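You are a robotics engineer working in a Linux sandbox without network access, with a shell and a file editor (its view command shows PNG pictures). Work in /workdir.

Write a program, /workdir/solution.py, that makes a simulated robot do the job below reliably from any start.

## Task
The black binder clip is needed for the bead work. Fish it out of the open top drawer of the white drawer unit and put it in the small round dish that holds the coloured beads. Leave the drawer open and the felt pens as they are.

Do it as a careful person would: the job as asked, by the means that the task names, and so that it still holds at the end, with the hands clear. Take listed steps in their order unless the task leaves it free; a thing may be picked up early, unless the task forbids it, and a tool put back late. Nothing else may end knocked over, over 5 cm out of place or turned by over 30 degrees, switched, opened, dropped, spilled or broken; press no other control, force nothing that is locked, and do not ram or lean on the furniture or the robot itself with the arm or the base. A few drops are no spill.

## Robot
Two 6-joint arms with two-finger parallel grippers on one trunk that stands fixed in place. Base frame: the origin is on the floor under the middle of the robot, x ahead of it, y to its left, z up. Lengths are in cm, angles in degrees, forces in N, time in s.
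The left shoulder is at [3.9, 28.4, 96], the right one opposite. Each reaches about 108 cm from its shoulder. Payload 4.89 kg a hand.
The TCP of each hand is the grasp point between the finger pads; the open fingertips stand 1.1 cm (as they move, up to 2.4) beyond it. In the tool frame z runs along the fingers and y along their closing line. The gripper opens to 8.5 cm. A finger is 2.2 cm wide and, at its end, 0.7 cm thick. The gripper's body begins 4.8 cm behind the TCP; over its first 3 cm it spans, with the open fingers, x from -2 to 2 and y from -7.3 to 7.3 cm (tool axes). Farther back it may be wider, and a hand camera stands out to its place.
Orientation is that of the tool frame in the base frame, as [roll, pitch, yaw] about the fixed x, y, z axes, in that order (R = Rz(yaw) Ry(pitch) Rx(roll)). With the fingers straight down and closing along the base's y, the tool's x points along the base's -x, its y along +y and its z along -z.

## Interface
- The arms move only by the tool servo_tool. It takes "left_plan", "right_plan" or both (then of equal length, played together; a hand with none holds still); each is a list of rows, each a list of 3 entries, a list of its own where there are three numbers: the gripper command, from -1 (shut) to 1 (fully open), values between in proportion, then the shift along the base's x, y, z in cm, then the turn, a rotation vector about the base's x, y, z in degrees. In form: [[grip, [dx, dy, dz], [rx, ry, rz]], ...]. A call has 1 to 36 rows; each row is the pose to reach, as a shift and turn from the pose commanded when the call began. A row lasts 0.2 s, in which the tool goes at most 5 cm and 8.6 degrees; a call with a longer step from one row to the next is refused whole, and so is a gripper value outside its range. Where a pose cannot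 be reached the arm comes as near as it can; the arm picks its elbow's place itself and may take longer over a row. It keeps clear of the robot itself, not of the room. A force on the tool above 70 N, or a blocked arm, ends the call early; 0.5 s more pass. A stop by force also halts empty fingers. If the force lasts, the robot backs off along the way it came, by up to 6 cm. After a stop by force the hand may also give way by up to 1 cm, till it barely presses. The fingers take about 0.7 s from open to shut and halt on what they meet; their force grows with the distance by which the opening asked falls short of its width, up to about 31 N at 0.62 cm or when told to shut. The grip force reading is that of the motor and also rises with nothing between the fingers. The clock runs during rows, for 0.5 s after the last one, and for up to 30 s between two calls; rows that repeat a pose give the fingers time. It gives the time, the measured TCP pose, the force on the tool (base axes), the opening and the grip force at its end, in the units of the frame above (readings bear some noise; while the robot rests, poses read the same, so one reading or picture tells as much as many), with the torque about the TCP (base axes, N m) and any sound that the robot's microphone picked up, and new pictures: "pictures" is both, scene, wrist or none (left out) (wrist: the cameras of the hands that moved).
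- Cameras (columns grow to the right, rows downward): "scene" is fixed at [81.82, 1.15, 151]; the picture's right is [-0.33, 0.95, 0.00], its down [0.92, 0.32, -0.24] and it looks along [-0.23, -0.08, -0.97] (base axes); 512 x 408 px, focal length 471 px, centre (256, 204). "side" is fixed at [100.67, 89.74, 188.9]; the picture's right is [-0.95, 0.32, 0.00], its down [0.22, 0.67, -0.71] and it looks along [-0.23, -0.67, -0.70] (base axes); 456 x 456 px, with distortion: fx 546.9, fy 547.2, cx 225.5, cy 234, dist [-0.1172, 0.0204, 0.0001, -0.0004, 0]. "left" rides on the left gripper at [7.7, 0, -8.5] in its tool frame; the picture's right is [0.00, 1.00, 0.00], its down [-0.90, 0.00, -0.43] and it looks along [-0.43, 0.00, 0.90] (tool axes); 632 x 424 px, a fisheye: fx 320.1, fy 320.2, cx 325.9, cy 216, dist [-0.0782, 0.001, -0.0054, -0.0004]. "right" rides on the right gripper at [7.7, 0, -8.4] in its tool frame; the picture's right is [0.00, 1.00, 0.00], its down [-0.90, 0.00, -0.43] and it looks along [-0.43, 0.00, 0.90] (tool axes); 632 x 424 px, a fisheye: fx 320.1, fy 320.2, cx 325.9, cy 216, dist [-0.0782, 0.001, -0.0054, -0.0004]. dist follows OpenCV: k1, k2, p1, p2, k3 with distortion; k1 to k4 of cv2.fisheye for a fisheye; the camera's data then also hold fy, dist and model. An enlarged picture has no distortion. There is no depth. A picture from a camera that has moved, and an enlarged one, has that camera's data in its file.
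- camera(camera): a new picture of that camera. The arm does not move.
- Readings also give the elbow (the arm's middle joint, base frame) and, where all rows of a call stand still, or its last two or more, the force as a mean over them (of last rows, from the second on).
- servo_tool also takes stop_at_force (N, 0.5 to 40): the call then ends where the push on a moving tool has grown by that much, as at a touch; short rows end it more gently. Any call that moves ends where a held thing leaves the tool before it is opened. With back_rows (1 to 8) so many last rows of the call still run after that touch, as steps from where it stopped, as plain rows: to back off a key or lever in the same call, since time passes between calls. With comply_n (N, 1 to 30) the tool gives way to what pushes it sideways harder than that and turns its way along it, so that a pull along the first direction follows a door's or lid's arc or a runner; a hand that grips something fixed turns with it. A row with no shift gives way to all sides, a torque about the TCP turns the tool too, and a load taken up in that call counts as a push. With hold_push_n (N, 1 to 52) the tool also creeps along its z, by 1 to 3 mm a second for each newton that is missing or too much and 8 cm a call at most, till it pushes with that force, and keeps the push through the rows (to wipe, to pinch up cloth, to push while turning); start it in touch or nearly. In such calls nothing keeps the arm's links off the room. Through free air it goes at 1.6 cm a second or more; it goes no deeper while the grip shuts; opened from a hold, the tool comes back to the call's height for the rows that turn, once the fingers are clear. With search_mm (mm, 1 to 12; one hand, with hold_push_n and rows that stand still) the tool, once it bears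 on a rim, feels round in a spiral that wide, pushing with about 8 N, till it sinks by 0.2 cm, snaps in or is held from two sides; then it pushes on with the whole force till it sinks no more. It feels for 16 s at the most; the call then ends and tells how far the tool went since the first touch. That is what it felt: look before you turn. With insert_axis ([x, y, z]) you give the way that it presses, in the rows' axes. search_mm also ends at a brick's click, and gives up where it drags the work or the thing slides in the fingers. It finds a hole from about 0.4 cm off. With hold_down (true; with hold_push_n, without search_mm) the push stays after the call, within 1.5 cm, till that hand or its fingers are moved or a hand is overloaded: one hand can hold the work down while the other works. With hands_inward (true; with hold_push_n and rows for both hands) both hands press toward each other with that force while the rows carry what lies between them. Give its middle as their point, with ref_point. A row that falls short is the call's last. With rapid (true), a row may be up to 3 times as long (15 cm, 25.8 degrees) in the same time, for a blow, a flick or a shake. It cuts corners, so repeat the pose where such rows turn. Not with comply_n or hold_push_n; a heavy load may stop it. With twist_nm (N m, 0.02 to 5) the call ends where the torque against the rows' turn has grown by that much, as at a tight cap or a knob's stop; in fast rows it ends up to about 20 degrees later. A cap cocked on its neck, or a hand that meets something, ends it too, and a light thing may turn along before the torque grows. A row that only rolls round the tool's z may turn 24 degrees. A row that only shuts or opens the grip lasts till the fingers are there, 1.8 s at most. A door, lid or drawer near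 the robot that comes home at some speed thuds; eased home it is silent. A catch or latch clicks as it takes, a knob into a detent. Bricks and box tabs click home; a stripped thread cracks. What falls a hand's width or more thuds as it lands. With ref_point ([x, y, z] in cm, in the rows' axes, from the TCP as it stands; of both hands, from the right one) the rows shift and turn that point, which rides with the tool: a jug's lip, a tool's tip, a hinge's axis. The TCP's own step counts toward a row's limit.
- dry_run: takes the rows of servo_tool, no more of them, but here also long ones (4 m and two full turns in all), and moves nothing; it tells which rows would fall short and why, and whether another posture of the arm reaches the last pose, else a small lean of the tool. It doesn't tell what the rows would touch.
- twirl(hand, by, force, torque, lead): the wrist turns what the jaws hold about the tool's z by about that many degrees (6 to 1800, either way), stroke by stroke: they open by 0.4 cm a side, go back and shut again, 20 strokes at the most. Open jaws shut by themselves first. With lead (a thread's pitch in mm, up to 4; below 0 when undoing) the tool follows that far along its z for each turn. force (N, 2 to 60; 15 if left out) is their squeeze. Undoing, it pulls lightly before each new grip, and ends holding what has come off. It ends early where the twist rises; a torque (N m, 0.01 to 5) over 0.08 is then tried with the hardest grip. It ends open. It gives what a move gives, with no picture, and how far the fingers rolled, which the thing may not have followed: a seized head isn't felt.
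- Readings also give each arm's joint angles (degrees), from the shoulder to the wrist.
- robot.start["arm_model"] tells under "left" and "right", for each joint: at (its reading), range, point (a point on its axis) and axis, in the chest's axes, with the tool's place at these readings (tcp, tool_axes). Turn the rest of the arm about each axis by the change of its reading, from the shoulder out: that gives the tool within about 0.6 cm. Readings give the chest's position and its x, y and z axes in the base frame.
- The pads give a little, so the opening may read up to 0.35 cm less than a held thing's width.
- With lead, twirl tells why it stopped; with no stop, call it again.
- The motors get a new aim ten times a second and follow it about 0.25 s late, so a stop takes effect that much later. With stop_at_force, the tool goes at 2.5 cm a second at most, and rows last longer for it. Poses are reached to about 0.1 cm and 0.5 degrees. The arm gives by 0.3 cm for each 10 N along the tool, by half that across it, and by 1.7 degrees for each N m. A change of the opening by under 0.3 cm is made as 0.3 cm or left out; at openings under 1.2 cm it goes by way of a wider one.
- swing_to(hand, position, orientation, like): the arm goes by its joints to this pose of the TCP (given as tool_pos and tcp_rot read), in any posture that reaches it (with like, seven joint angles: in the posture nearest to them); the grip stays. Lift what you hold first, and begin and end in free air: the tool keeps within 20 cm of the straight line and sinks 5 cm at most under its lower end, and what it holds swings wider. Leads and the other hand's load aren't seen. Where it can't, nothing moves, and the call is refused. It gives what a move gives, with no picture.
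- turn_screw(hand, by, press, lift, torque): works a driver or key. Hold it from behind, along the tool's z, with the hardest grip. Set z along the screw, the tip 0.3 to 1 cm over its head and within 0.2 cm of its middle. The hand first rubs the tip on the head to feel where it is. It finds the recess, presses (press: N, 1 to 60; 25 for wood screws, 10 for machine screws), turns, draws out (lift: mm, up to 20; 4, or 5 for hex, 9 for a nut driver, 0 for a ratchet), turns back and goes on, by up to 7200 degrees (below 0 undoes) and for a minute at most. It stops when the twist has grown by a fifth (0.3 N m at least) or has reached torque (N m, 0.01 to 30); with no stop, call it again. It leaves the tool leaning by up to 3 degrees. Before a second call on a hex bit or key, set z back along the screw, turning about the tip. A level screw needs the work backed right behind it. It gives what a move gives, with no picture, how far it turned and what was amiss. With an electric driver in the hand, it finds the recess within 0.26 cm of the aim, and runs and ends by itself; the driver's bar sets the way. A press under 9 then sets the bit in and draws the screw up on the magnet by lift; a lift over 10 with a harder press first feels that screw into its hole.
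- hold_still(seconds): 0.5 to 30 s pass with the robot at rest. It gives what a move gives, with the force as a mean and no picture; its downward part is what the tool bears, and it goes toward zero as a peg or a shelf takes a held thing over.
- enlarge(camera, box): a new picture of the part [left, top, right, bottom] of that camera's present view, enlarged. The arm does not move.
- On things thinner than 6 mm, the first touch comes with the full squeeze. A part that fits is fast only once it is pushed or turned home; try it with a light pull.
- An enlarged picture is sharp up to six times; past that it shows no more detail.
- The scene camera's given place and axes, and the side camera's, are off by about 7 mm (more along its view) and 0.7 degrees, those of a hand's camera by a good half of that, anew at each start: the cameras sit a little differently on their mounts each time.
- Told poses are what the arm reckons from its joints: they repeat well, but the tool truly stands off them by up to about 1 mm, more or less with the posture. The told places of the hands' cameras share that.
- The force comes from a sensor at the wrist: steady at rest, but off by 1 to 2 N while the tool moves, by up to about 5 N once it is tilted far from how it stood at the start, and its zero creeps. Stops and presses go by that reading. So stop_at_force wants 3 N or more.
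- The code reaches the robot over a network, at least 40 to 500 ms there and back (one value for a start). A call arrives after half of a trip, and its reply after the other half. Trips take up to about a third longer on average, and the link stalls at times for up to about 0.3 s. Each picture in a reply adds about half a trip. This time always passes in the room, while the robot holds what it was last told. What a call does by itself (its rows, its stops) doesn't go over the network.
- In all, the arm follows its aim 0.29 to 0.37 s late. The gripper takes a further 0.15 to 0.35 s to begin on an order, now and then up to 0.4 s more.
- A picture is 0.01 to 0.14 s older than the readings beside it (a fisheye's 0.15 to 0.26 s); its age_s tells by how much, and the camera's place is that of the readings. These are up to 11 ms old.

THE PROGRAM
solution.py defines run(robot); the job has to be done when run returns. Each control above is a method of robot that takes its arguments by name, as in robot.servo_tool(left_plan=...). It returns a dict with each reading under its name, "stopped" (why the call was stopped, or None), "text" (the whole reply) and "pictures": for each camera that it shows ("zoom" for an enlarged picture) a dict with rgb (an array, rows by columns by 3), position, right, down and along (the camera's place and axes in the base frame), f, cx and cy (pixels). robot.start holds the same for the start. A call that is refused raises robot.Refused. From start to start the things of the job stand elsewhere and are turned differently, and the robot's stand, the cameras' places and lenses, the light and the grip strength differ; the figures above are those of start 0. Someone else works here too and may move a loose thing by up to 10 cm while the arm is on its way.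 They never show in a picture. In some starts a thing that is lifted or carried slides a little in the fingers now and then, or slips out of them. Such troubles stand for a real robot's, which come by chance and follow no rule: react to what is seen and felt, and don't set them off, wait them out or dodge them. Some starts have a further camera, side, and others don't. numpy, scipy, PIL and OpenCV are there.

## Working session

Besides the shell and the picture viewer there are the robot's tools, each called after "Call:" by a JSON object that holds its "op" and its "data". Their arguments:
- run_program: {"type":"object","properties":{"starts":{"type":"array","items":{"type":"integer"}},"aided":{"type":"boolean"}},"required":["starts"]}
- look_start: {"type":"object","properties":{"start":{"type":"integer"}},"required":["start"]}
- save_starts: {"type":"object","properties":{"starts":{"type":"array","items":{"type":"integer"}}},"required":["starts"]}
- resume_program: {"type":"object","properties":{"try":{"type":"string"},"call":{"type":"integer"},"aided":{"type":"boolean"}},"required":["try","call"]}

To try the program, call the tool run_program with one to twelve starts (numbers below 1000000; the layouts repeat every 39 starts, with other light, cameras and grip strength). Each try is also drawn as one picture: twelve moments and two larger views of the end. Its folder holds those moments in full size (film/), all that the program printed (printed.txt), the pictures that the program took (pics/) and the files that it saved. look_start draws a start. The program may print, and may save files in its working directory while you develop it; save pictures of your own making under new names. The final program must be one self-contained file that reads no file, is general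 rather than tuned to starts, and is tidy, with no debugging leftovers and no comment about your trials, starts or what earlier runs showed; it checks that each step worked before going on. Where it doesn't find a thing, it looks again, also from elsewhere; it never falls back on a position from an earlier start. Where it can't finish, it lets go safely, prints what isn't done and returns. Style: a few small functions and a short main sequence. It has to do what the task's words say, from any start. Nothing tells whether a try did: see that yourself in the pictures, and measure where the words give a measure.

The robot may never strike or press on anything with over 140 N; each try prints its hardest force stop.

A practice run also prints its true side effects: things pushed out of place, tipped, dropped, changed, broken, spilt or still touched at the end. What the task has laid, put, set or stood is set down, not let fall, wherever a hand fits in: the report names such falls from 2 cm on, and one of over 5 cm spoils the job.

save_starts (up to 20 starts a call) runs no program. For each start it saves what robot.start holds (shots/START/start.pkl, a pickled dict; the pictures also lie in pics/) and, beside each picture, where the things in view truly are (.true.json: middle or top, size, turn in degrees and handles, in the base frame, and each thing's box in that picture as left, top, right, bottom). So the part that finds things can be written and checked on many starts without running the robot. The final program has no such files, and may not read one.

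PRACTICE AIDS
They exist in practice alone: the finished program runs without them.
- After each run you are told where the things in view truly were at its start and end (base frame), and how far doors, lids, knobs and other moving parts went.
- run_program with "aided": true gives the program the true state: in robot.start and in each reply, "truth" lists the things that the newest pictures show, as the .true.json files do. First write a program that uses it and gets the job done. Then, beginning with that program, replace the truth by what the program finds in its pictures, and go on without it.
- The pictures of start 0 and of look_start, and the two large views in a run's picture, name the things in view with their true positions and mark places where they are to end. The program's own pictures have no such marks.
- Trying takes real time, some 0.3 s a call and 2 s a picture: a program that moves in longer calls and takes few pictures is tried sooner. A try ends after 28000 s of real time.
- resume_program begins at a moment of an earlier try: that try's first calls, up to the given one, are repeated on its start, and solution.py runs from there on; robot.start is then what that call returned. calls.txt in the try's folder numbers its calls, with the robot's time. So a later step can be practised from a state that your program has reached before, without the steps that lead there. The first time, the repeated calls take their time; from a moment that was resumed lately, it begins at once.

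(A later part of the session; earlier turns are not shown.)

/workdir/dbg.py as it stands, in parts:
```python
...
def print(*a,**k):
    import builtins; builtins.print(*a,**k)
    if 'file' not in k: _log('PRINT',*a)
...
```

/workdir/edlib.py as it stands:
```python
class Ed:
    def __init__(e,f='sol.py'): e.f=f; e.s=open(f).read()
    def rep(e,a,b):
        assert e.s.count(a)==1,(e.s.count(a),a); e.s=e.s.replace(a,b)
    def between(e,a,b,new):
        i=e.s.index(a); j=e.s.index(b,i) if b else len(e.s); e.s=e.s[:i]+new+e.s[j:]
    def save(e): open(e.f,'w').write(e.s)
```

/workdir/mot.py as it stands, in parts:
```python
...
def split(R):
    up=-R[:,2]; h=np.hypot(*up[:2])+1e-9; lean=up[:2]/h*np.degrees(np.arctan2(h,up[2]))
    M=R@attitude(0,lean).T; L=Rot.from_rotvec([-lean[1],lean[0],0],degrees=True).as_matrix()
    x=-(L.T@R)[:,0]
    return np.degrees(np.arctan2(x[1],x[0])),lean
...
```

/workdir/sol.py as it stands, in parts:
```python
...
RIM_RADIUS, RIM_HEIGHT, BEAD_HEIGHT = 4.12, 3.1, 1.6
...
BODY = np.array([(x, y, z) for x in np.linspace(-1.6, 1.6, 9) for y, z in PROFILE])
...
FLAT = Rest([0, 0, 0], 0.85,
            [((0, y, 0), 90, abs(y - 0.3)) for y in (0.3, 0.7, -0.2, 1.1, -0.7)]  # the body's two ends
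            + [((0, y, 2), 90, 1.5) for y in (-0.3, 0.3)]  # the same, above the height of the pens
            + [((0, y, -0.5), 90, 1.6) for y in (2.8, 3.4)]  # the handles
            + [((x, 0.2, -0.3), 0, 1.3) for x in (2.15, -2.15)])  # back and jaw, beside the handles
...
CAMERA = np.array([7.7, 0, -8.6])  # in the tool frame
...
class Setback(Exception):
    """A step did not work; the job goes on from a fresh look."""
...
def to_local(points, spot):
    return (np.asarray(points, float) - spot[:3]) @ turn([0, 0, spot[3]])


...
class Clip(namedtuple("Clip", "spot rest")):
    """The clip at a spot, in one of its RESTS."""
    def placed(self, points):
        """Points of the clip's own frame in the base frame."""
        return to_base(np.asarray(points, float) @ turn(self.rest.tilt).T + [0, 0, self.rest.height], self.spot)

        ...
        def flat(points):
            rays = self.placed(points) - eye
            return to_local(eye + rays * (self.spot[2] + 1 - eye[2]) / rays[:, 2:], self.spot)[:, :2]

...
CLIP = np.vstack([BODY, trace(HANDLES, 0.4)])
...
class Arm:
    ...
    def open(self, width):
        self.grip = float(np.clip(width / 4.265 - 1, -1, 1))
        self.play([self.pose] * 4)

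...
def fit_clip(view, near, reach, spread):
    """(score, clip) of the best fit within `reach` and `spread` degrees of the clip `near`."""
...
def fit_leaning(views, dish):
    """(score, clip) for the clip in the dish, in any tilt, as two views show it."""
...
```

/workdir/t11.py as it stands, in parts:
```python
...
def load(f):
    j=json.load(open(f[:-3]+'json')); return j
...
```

View /workdir/m.png

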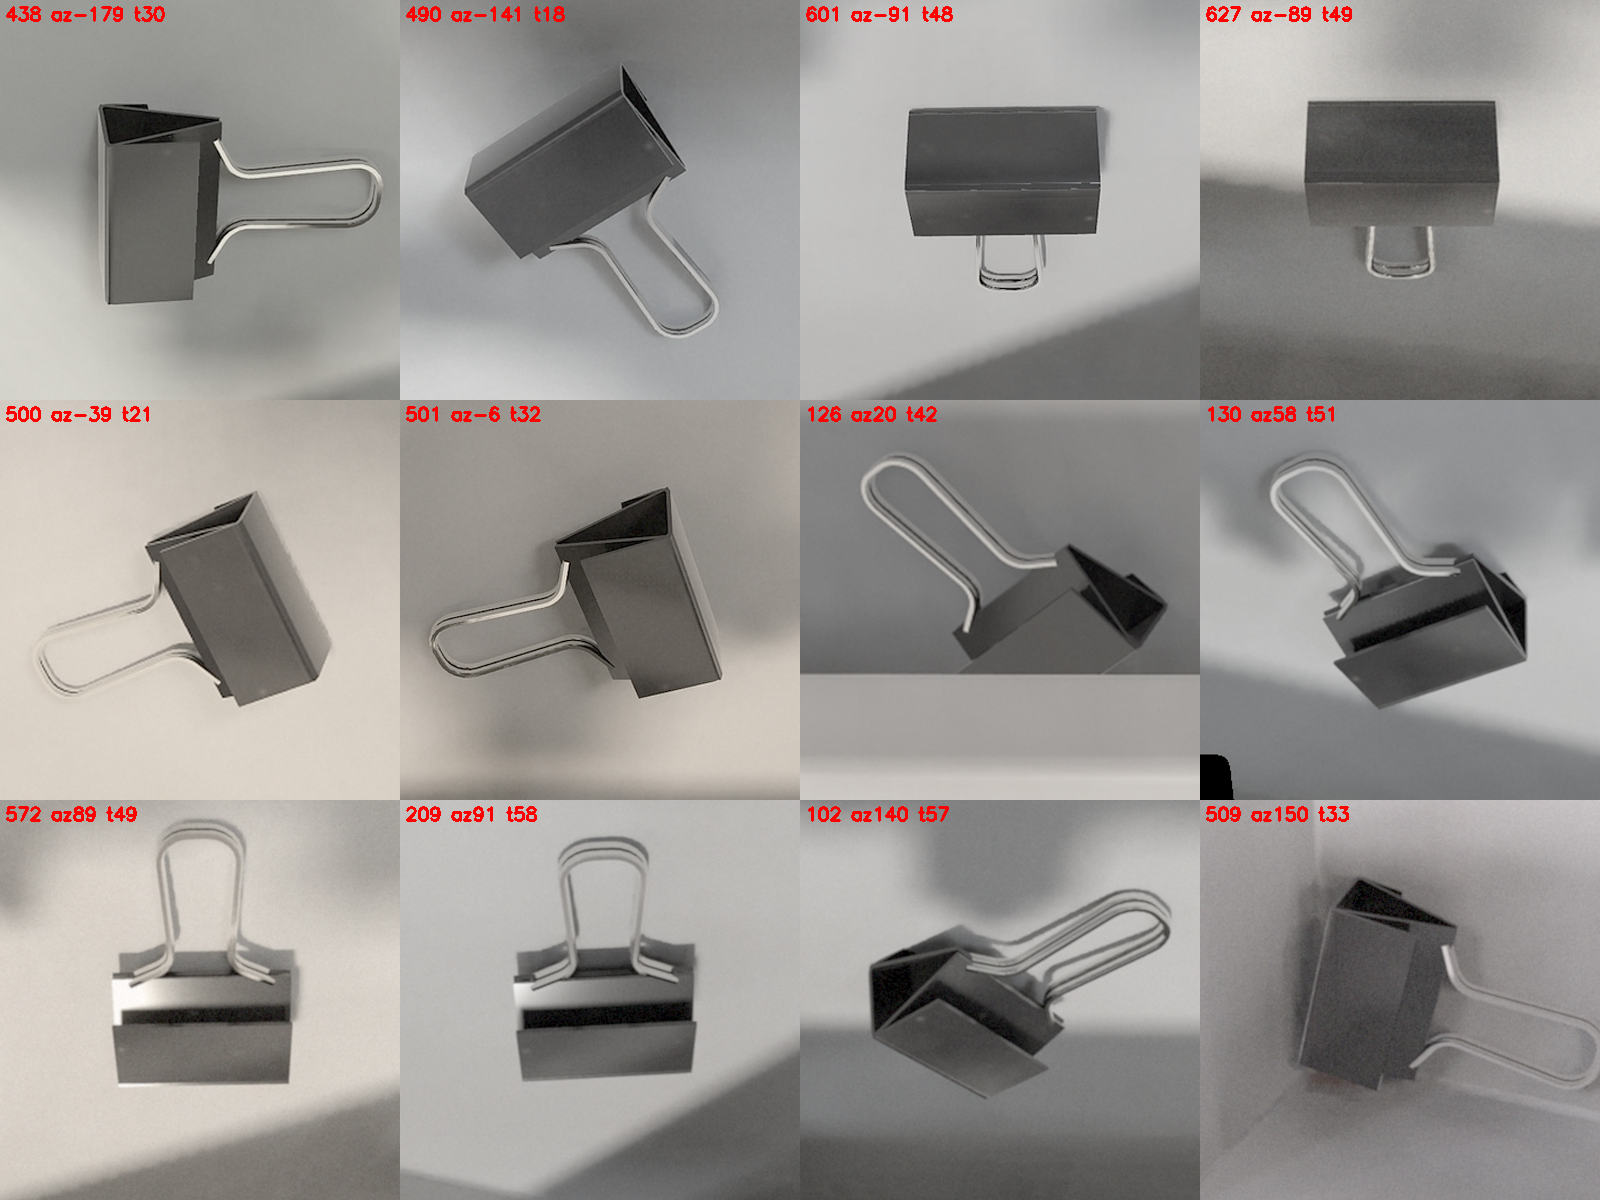

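```bash
cd /workdir; export OMP_NUM_THREADS=1; cat > t39.py <<'E'
import pickle,numpy as np,cv2,sol
from sol import *
V=pickle.load(open('flatviews.pkl','rb'))
B0=sol.BODY.copy()
def body(extra): return np.vstack([B0]+[[(x,y,z) for x in(-1.6,1.6)] for y,z in extra])
opts={'old':B0,'a':body([(0.95,0.53)]),'b':body([(0.85,0.6)]),'c':body([(0.95,0.53),(0.2,-0.85)]),'d':body([(0.9,0.6),(-0.68,0.82)])}
res={k:[] for k in opts}; ang=[]
for f,v,a,r,true in V:
    spot=r[1] if isinstance(r[1],np.ndarray) else r[1][0]
    if np.hypot(*(spot-true)[:2])>2.5: continue
    v=dict(v,rgb=v['rgb'].astype(np.float32)); e=to_local(v['position'],true)
    ang.append((np.degrees(np.arctan2(e[1],e[2])),np.degrees(np.arctan2(np.hypot(*e[:2]),e[2])),np.linalg.norm(e),int(f.split('/')[1][:3])))
    for k,b in opts.items():
        sol.BODY=b
        s,c=fit_clip(v,Clip(true,FLAT),1.5,25)
        res[k].append((s,*to_local(c.spot[:3],true)[:2],c.spot[3]-true[3]))
ang=np.array(ang); pickle.dump((ang,res),open('cmp.pkl','wb'))
for lo,hi in ((-90,-40),(-40,-22),(-22,-8),(-8,8),(8,22),(22,40),(40,90)):
    m=(ang[:,0]>=lo)&(ang[:,0]<hi)&(ang[:,3]>=13); print(lo,hi,m.sum())
    for k in opts:
        R=np.array(res[k])[m]
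        if len(R): print('   ',k,'score %.3f min %.2f  dy %.2f sd %.2f  dx sd %.2f  max %.2f  yaw sd %.1f'%(R[:,0].mean(),R[:,0].min(),R[:,2].mean(),R[:,2].std(),R[:,1].std(),np.hypot(R[:,1],R[:,2]).max(),R[:,3].std()))
E
time python t39.py
```

```text
-90 -40 16
    old score 0.617 min 0.53  dy 0.78 sd 0.27  dx sd 0.05  max 1.10  yaw sd 1.2
    a score 0.785 min 0.70  dy 0.14 sd 0.08  dx sd 0.06  max 0.32  yaw sd 1.0
    b score 0.785 min 0.69  dy 0.14 sd 0.07  dx sd 0.06  max 0.32  yaw sd 1.0
    c score 0.785 min 0.70  dy 0.14 sd 0.08  dx sd 0.06  max 0.32  yaw sd 1.0
    d score 0.788 min 0.67  dy 0.09 sd 0.08  dx sd 0.07  max 0.30  yaw sd 0.8
-40 -22 13
    old score 0.784 min 0.70  dy 0.26 sd 0.15  dx sd 0.12  max 0.51  yaw sd 1.1
    a score 0.769 min 0.67  dy 0.17 sd 0.15  dx sd 0.10  max 0.45  yaw sd 0.7
    b score 0.789 min 0.72  dy 0.19 sd 0.14  dx sd 0.10  max 0.45  yaw sd 0.6
    c score 0.769 min 0.67  dy 0.17 sd 0.15  dx sd 0.10  max 0.45  yaw sd 0.7
    d score 0.772 min 0.69  dy 0.17 sd 0.15  dx sd 0.10  max 0.45  yaw sd 0.6
-22 -8 57
    old score 0.798 min 0.66  dy 0.08 sd 0.20  dx sd 0.11  max 0.45  yaw sd 1.0
    a score 0.793 min 0.67  dy 0.07 sd 0.20  dx sd 0.10  max 0.45  yaw sd 1.1
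    b score 0.805 min 0.68  dy 0.08 sd 0.20  dx sd 0.11  max 0.45  yaw sd 1.1
    c score 0.795 min 0.67  dy 0.07 sd 0.20  dx sd 0.11  max 0.45  yaw sd 1.1
    d score 0.799 min 0.67  dy 0.08 sd 0.20  dx sd 0.10  max 0.45  yaw sd 1.1
-8 8 130
    old score 0.738 min 0.40  dy 0.01 sd 0.19  dx sd 0.14  max 0.57  yaw sd 1.3
    a score 0.747 min 0.51  dy 0.00 sd 0.20  dx sd 0.13  max 0.57  yaw sd 1.3
    b score 0.756 min 0.52  dy 0.00 sd 0.20  dx sd 0.13  max 0.57  yaw sd 1.3
    c score 0.748 min 0.41  dy -0.00 sd 0.20  dx sd 0.13  max 0.57  yaw sd 1.3
    d score 0.751 min 0.51  dy -0.00 sd 0.20  dx sd 0.13  max 0.57  yaw sd 1.4
8 22 85
    old score 0.756 min 0.56  dy 0.05 sd 0.14  dx sd 0.14  max 0.38  yaw sd 1.0
    a score 0.759 min 0.55  dy 0.05 sd 0.15  dx sd 0.13  max 0.38  yaw sd 1.2
    b score 0.767 min 0.56  dy 0.05 sd 0.14  dx sd 0.13  max 0.38  yaw sd 1.1
    c score 0.764 min 0.55  dy 0.05 sd 0.14  dx sd 0.14  max 0.38  yaw sd 1.3
    d score 0.765 min 0.56  dy 0.05 sd 0.15  dx sd 0.13  max 0.40  yaw sd 1.5
22 40 52
    old score 0.829 min 0.63  dy -0.04 sd 0.13  dx sd 0.13  max 0.45  yaw sd 1.0
    a score 0.832 min 0.64  dy -0.04 sd 0.13  dx sd 0.12  max 0.40  yaw sd 1.1
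    b score 0.837 min 0.63  dy -0.04 sd 0.13  dx sd 0.12  max 0.40  yaw sd 0.9
    c score 0.832 min 0.64  dy -0.04 sd 0.13  dx sd 0.12  max 0.40  yaw sd 1.1
    d score 0.841 min 0.63  dy -0.02 sd 0.14  dx sd 0.12  max 0.43  yaw sd 1.2
40 90 11
    old score 0.619 min 0.35  dy 0.05 sd 0.22  dx sd 0.08  max 0.35  yaw sd 1.5
    a score 0.621 min 0.35  dy 0.05 sd 0.23  dx sd 0.08  max 0.40  yaw sd 1.4
    b score 0.623 min 0.35  dy 0.06 sd 0.23  dx sd 0.07  max 0.40  yaw sd 1.3
    c score 0.621 min 0.35  dy 0.04 sd 0.23  dx sd 0.08  max 0.40  yaw sd 1.4
    d score 0.591 min 0.34  dy 0.11 sd 0.20  dx sd 0.08  max 0.35  yaw sd 1.4
real	1m42.910s
user	1m29.967s
sys	0m12.921s
```

```bash
cd /workdir; export OMP_NUM_THREADS=1; cmp sol.py sol_v9.py && cat > ed.py <<'E'
from edlib import Ed
e=Ed()
e.rep('''HANDLES = np.array(''','''SHELL = np.vstack([BODY, [(-1.6, 0.85, 0.6), (1.6, 0.85, 0.6)]])  # with the flat plate along its top
HANDLES = np.array(''')
e.rep('flat(BODY)','flat(SHELL)')
e.rep('''    def moved(self, shift):
''','''    @property
    def eye(self):
        return self.pos + self.axes @ CAMERA

    def moved(self, shift):
''')
e.rep('''        """How often the hand has been at this place in vain."""
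        return sum(np.linalg.norm(pos - pose.pos) < 0.8 for pos in self.missed)
''','''        """How often the fingers or the camera have been in vain where this pose puts them."""
        return sum(np.linalg.norm(place - pose.pos) < 0.8 or np.linalg.norm(place - pose.eye) < 4
                   for place in self.missed)
''')
e.rep('pose.pos + pose.axes @ CAMERA, 40)','pose.eye, 40)')
e.rep('''        raise Setback("the clip is no longer where it was seen")
''','''        arm.missed.append(grasp.pose.eye)
        raise Setback("the clip is no longer where it was seen")
''')
e.save()
E
python ed.py; diff sol_v9.py sol.py; python - <<'E'
import pickle,numpy as np
ang,res=pickle.load(open('/workdir/cmp.pkl','rb'))
R=np.array(res['b'])
for i in np.argsort(R[:,0])[:14]: print(i,ang[i].round(),R[i].round(2))
E
```

```text
28a29
> SHELL = np.vstack([BODY, [(-1.6, 0.85, 0.6), (1.6, 0.85, 0.6)]])  # with the flat plate along its top
135a137,140
>     @property
>     def eye(self):
>         return self.pos + self.axes @ CAMERA
> 
188c193
<         outline, wire = cv2.convexHull(np.float32(flat(BODY)))[:, 0], flat(trace(HANDLES, 0.25))
---
>         outline, wire = cv2.convexHull(np.float32(flat(SHELL)))[:, 0], flat(trace(HANDLES, 0.25))
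486,487c491,493
<         """How often the hand has been at this place in vain."""
<         return sum(np.linalg.norm(pos - pose.pos) < 0.8 for pos in self.missed)
---
>         """How often the fingers or the camera have been in vain where this pose puts them."""
>         return sum(np.linalg.norm(place - pose.pos) < 0.8 or np.linalg.norm(place - pose.eye) < 4
>                    for place in self.missed)
704c710
<         ray = np.linspace(grasp.clip.placed([0, 0, 0]), pose.pos + pose.axes @ CAMERA, 40)[6:]
---
>         ray = np.linspace(grasp.clip.placed([0, 0, 0]), pose.eye, 40)[6:]
822a829
>         arm.missed.append(grasp.pose.eye)
83 [42. 42. 21. 13.] [0.35 0.21 0.28 5.  ]
79 [42. 42. 21. 13.] [0.39 0.11 0.23 2.  ]
81 [42. 42. 21. 13.] [0.39 0.11 0.23 2.  ]
85 [42. 42. 21. 13.] [0.39 0.11 0.23 2.  ]
206 [ 1. 15. 21. 19.] [0.52 0.08 0.12 1.  ]
402 [10. 17. 38. 30.] [ 0.56  0.05  0.09 -1.  ]
277 [-7. 11. 29. 23.] [ 0.57  0.07  0.25 -1.  ]
282 [10. 17. 38. 23.] [ 0.59  0.05  0.09 -1.  ]
287 [14. 22. 39. 23.] [0.59 0.   0.   1.  ]
274 [13. 20. 39. 23.] [0.59 0.   0.11 0.  ]
381 [ 0. 12. 28. 29.] [0.6  0.06 0.17 1.  ]
117 [ 2. 12. 28. 15.] [ 0.6  -0.01  0.25  0.  ]
286 [14. 22. 39. 23.] [0.6  0.02 0.04 1.  ]
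397 [ 1. 12. 27. 30.] [0.6  0.05 0.22 0.  ]
```

```bash
cd /workdir; export OMP_NUM_THREADS=1; rm -f flatviews.pkl; cat > t40.py <<'E'
import pickle,glob,numpy as np,sol
from sol import *
S=sol.SHELL.copy()
for f in sorted(glob.glob('runs/0[23]*/views.pkl')):
    for it in pickle.load(open(f,'rb')):
        if it[0]!='lean': continue
        _,views,dish,r,T=it; views=[dict(v,rgb=v['rgb'].astype(np.float32)) for v in views]
        c=T.get('binder clip'); out=[]
        for b in (sol.BODY,S):
            sol.SHELL=b
            s,cl=fit_leaning(views,dish)
            over=np.hypot(*to_local(cl.placed(CLIP),dish)[:,:2].T).max()-RIM_RADIUS
            out.append('%.2f over %5.2f err %.2f'%(s,over,np.linalg.norm(cl.placed([0,1.72,0])-c['centre']) if c else -1))
        print(f.split('/')[1],' | '.join(out),(np.array(c['centre'])-dish[:3]).round(1),c['tilt'],flush=True)
E
time python t40.py
```

```text
027_start10 0.43 over -0.74 err 0.19 | 0.37 over -0.25 err 0.29 [ 0.5 -1.3  2.5] 31
027_start10 0.66 over -0.88 err 0.17 | 0.66 over -0.92 err 0.21 [0.1 0.1 2.4] 6
027_start10 0.65 over -0.84 err 0.13 | 0.66 over -0.83 err 0.17 [0.1 0.1 2.4] 6
027_start10 0.64 over -0.88 err 0.19 | 0.65 over -0.87 err 0.16 [0.1 0.1 2.4] 6
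027_start15 0.44 over -0.28 err 1.28 | 0.48 over -0.41 err 0.84 [-1.6 -0.5  2.9] 93
027_start15 0.54 over -0.13 err 0.54 | 0.48 over -0.44 err 0.87 [-1.6 -0.4  2.9] 93
027_start15 0.55 over -1.78 err 1.05 | 0.50 over -1.81 err 0.88 [-0.3  0.5  2.9] 97
027_start15 0.57 over -1.78 err 0.80 | 0.50 over -1.82 err 0.81 [-0.3  0.5  2.9] 97
027_start2 0.52 over -0.04 err 0.10 | 0.50 over  0.02 err 0.30 [-1.1 -1.1  3. ] 41
027_start2 0.69 over -0.86 err 0.35 | 0.70 over -0.88 err 0.30 [0.1 0.1 2.3] 7
027_start2 0.43 over -0.28 err 1.63 | 0.53 over  0.15 err 0.38 [0.4 0.9 2.5] 32
027_start2 0.71 over -1.03 err 0.48 | 0.71 over -0.96 err 0.38 [ 0.2 -0.   2.3] 3
027_start2 0.53 over  0.17 err 1.03 | 0.52 over -0.12 err 0.58 [2.2 0.9 2.5] 145
027_start2 0.61 over -0.98 err 1.15 | 0.63 over -0.90 err 1.16 [-0.2  0.   1.5] 164
027_start2 0.60 over -0.95 err 1.24 | 0.62 over -0.97 err 1.14 [-0.3  0.   1.5] 164
027_start2 0.42 over  0.32 err 2.94 | 0.59 over -0.01 err 1.09 [-0.7 -2.1  2.1] 157
027_start2 0.61 over -0.02 err 0.91 | 0.59 over -0.02 err 0.94 [-0.7 -2.1  2.1] 157
027_start2 0.72 over -0.96 err 0.96 | 0.73 over -0.96 err 0.96 [0.1 0.1 1.8] 167
027_start21 0.41 over -0.93 err 1.91 | 0.40 over -0.77 err 1.20 [-0.2 -0.3  3.4] 96
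027_start21 0.41 over -1.04 err 2.02 | 0.41 over -2.03 err 1.15 [-0.2 -0.3  3.4] 96
027_start21 0.42 over -0.88 err 1.86 | 0.42 over -1.08 err 2.39 [-0.2 -0.4  3.4] 96
027_start21 0.42 over -0.92 err 1.93 | 0.41 over -0.97 err 2.00 [-0.2 -0.3  3.4] 96
027_start6 0.60 over -0.36 err 0.67 | 0.64 over -0.42 err 0.67 [-1.6 -1.2  2.1] 159
027_start6 0.75 over -1.07 err 0.54 | 0.75 over -1.07 err 0.54 [-0.3  0.3  1.8] 165
027_start6 0.64 over -0.76 err 0.46 | 0.65 over -0.76 err 0.45 [-0.4  0.3  1.7] 153
028_start391 0.39 over -0.91 err 0.22 | 0.39 over -0.88 err 0.30 [ 0.3 -0.3  2.7] 29
028_start397 0.68 over -1.22 err 0.16 | 0.69 over -1.23 err 0.18 [-0.2  0.3  2.3] 2
029_start0 0.39 over -0.40 err 2.69 | 0.34 over  0.46 err 4.37 [ 1.1 -1.2  2.6] 34
029_start1 0.33 over -0.57 err 1.13 | 0.31 over  0.92 err 4.36 [0.2 1.9 2.7] 37
029_start12 0.55 over  0.39 err 0.87 | 0.55 over  0.46 err 0.57 [ 0.9 -1.8  2.7] 38
029_start14 0.48 over -0.25 err 0.19 | 0.49 over -1.08 err 1.79 [-1.5 -0.   2.6] 34
029_start20 0.56 over  0.14 err 1.09 | 0.54 over  0.20 err 0.97 [-1.5  0.8  2.6] 36
029_start30 0.36 over -0.34 err 2.23 | 0.40 over -1.47 err 1.07 [0.3 0.1 3.5] 89
029_start5 0.55 over  0.13 err 0.38 | 0.49 over -0.02 err 0.61 [ 1.2 -0.5  2.5] 33
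029_start9 0.52 over -0.32 err 0.18 | 0.49 over -0.25 err 0.25 [ 1.3 -1.3  3.1] 58
030_start0 0.50 over -1.20 err 1.30 | 0.47 over -0.77 err 1.22 [ 0.3 -0.8  2.9] 97
030_start1 0.45 over -1.26 err 1.31 | 0.38 over  0.24 err 0.69 [-0.7  0.6  3.4] 96
030_start14 0.46 over -1.53 err 0.25 | 0.45 over -1.25 err 0.79 [-0.8 -0.8  2.9] 97
030_start20 0.50 over  0.94 err 0.30 | 0.53 over  0.94 err 0.27 [-2.8 -1.1  3.1] 55
030_start20 0.71 over -1.05 err 0.29 | 0.72 over -1.05 err 0.29 [0.1 0.2 2.2] 3
030_start24 0.68 over -1.10 err 0.20 | 0.72 over -1.07 err 0.09 [-0.2 -0.4  2.3] 2
030_start33 0.49 over -0.98 err 3.17 | 0.48 over -0.92 err 3.12 [2.6 1.3 3. ] 49
030_start5 0.75 over -0.96 err 0.52 | 0.71 over -0.89 err 0.51 [-0.1 -0.2  2.3] 1
Still running in the background as job /tmp/bash_jobs.1000/1855f581ba6c (pid 9995).
```

```bash
cd /workdir; sleep 60; tail -5 /tmp/bash_jobs.1000/1855f581ba6c/stdout; cat /tmp/bash_jobs.1000/1855f581ba6c/rc; cp sol.py sol_v10.py; cp sol.py solution.py; awk 'length>120' solution.py; python -m pyflakes solution.py 2>&1 | head; python -c "import solution"
```

```text
030_start24 0.68 over -1.10 err 0.20 | 0.72 over -1.07 err 0.09 [-0.2 -0.4  2.3] 2
030_start33 0.49 over -0.98 err 3.17 | 0.48 over -0.92 err 3.12 [2.6 1.3 3. ] 49
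030_start5 0.75 over -0.96 err 0.52 | 0.71 over -0.89 err 0.51 [-0.1 -0.2  2.3] 1
030_start9 0.50 over  0.72 err 1.19 | 0.47 over  0.74 err 1.16 [ 0.9 -2.6  2.9] 48
030_start9 0.72 over -1.03 err 0.22 | 0.76 over -1.05 err 0.19 [-0.1  0.1  2.4] 4
0
python3.13: No module named pyflakes
```

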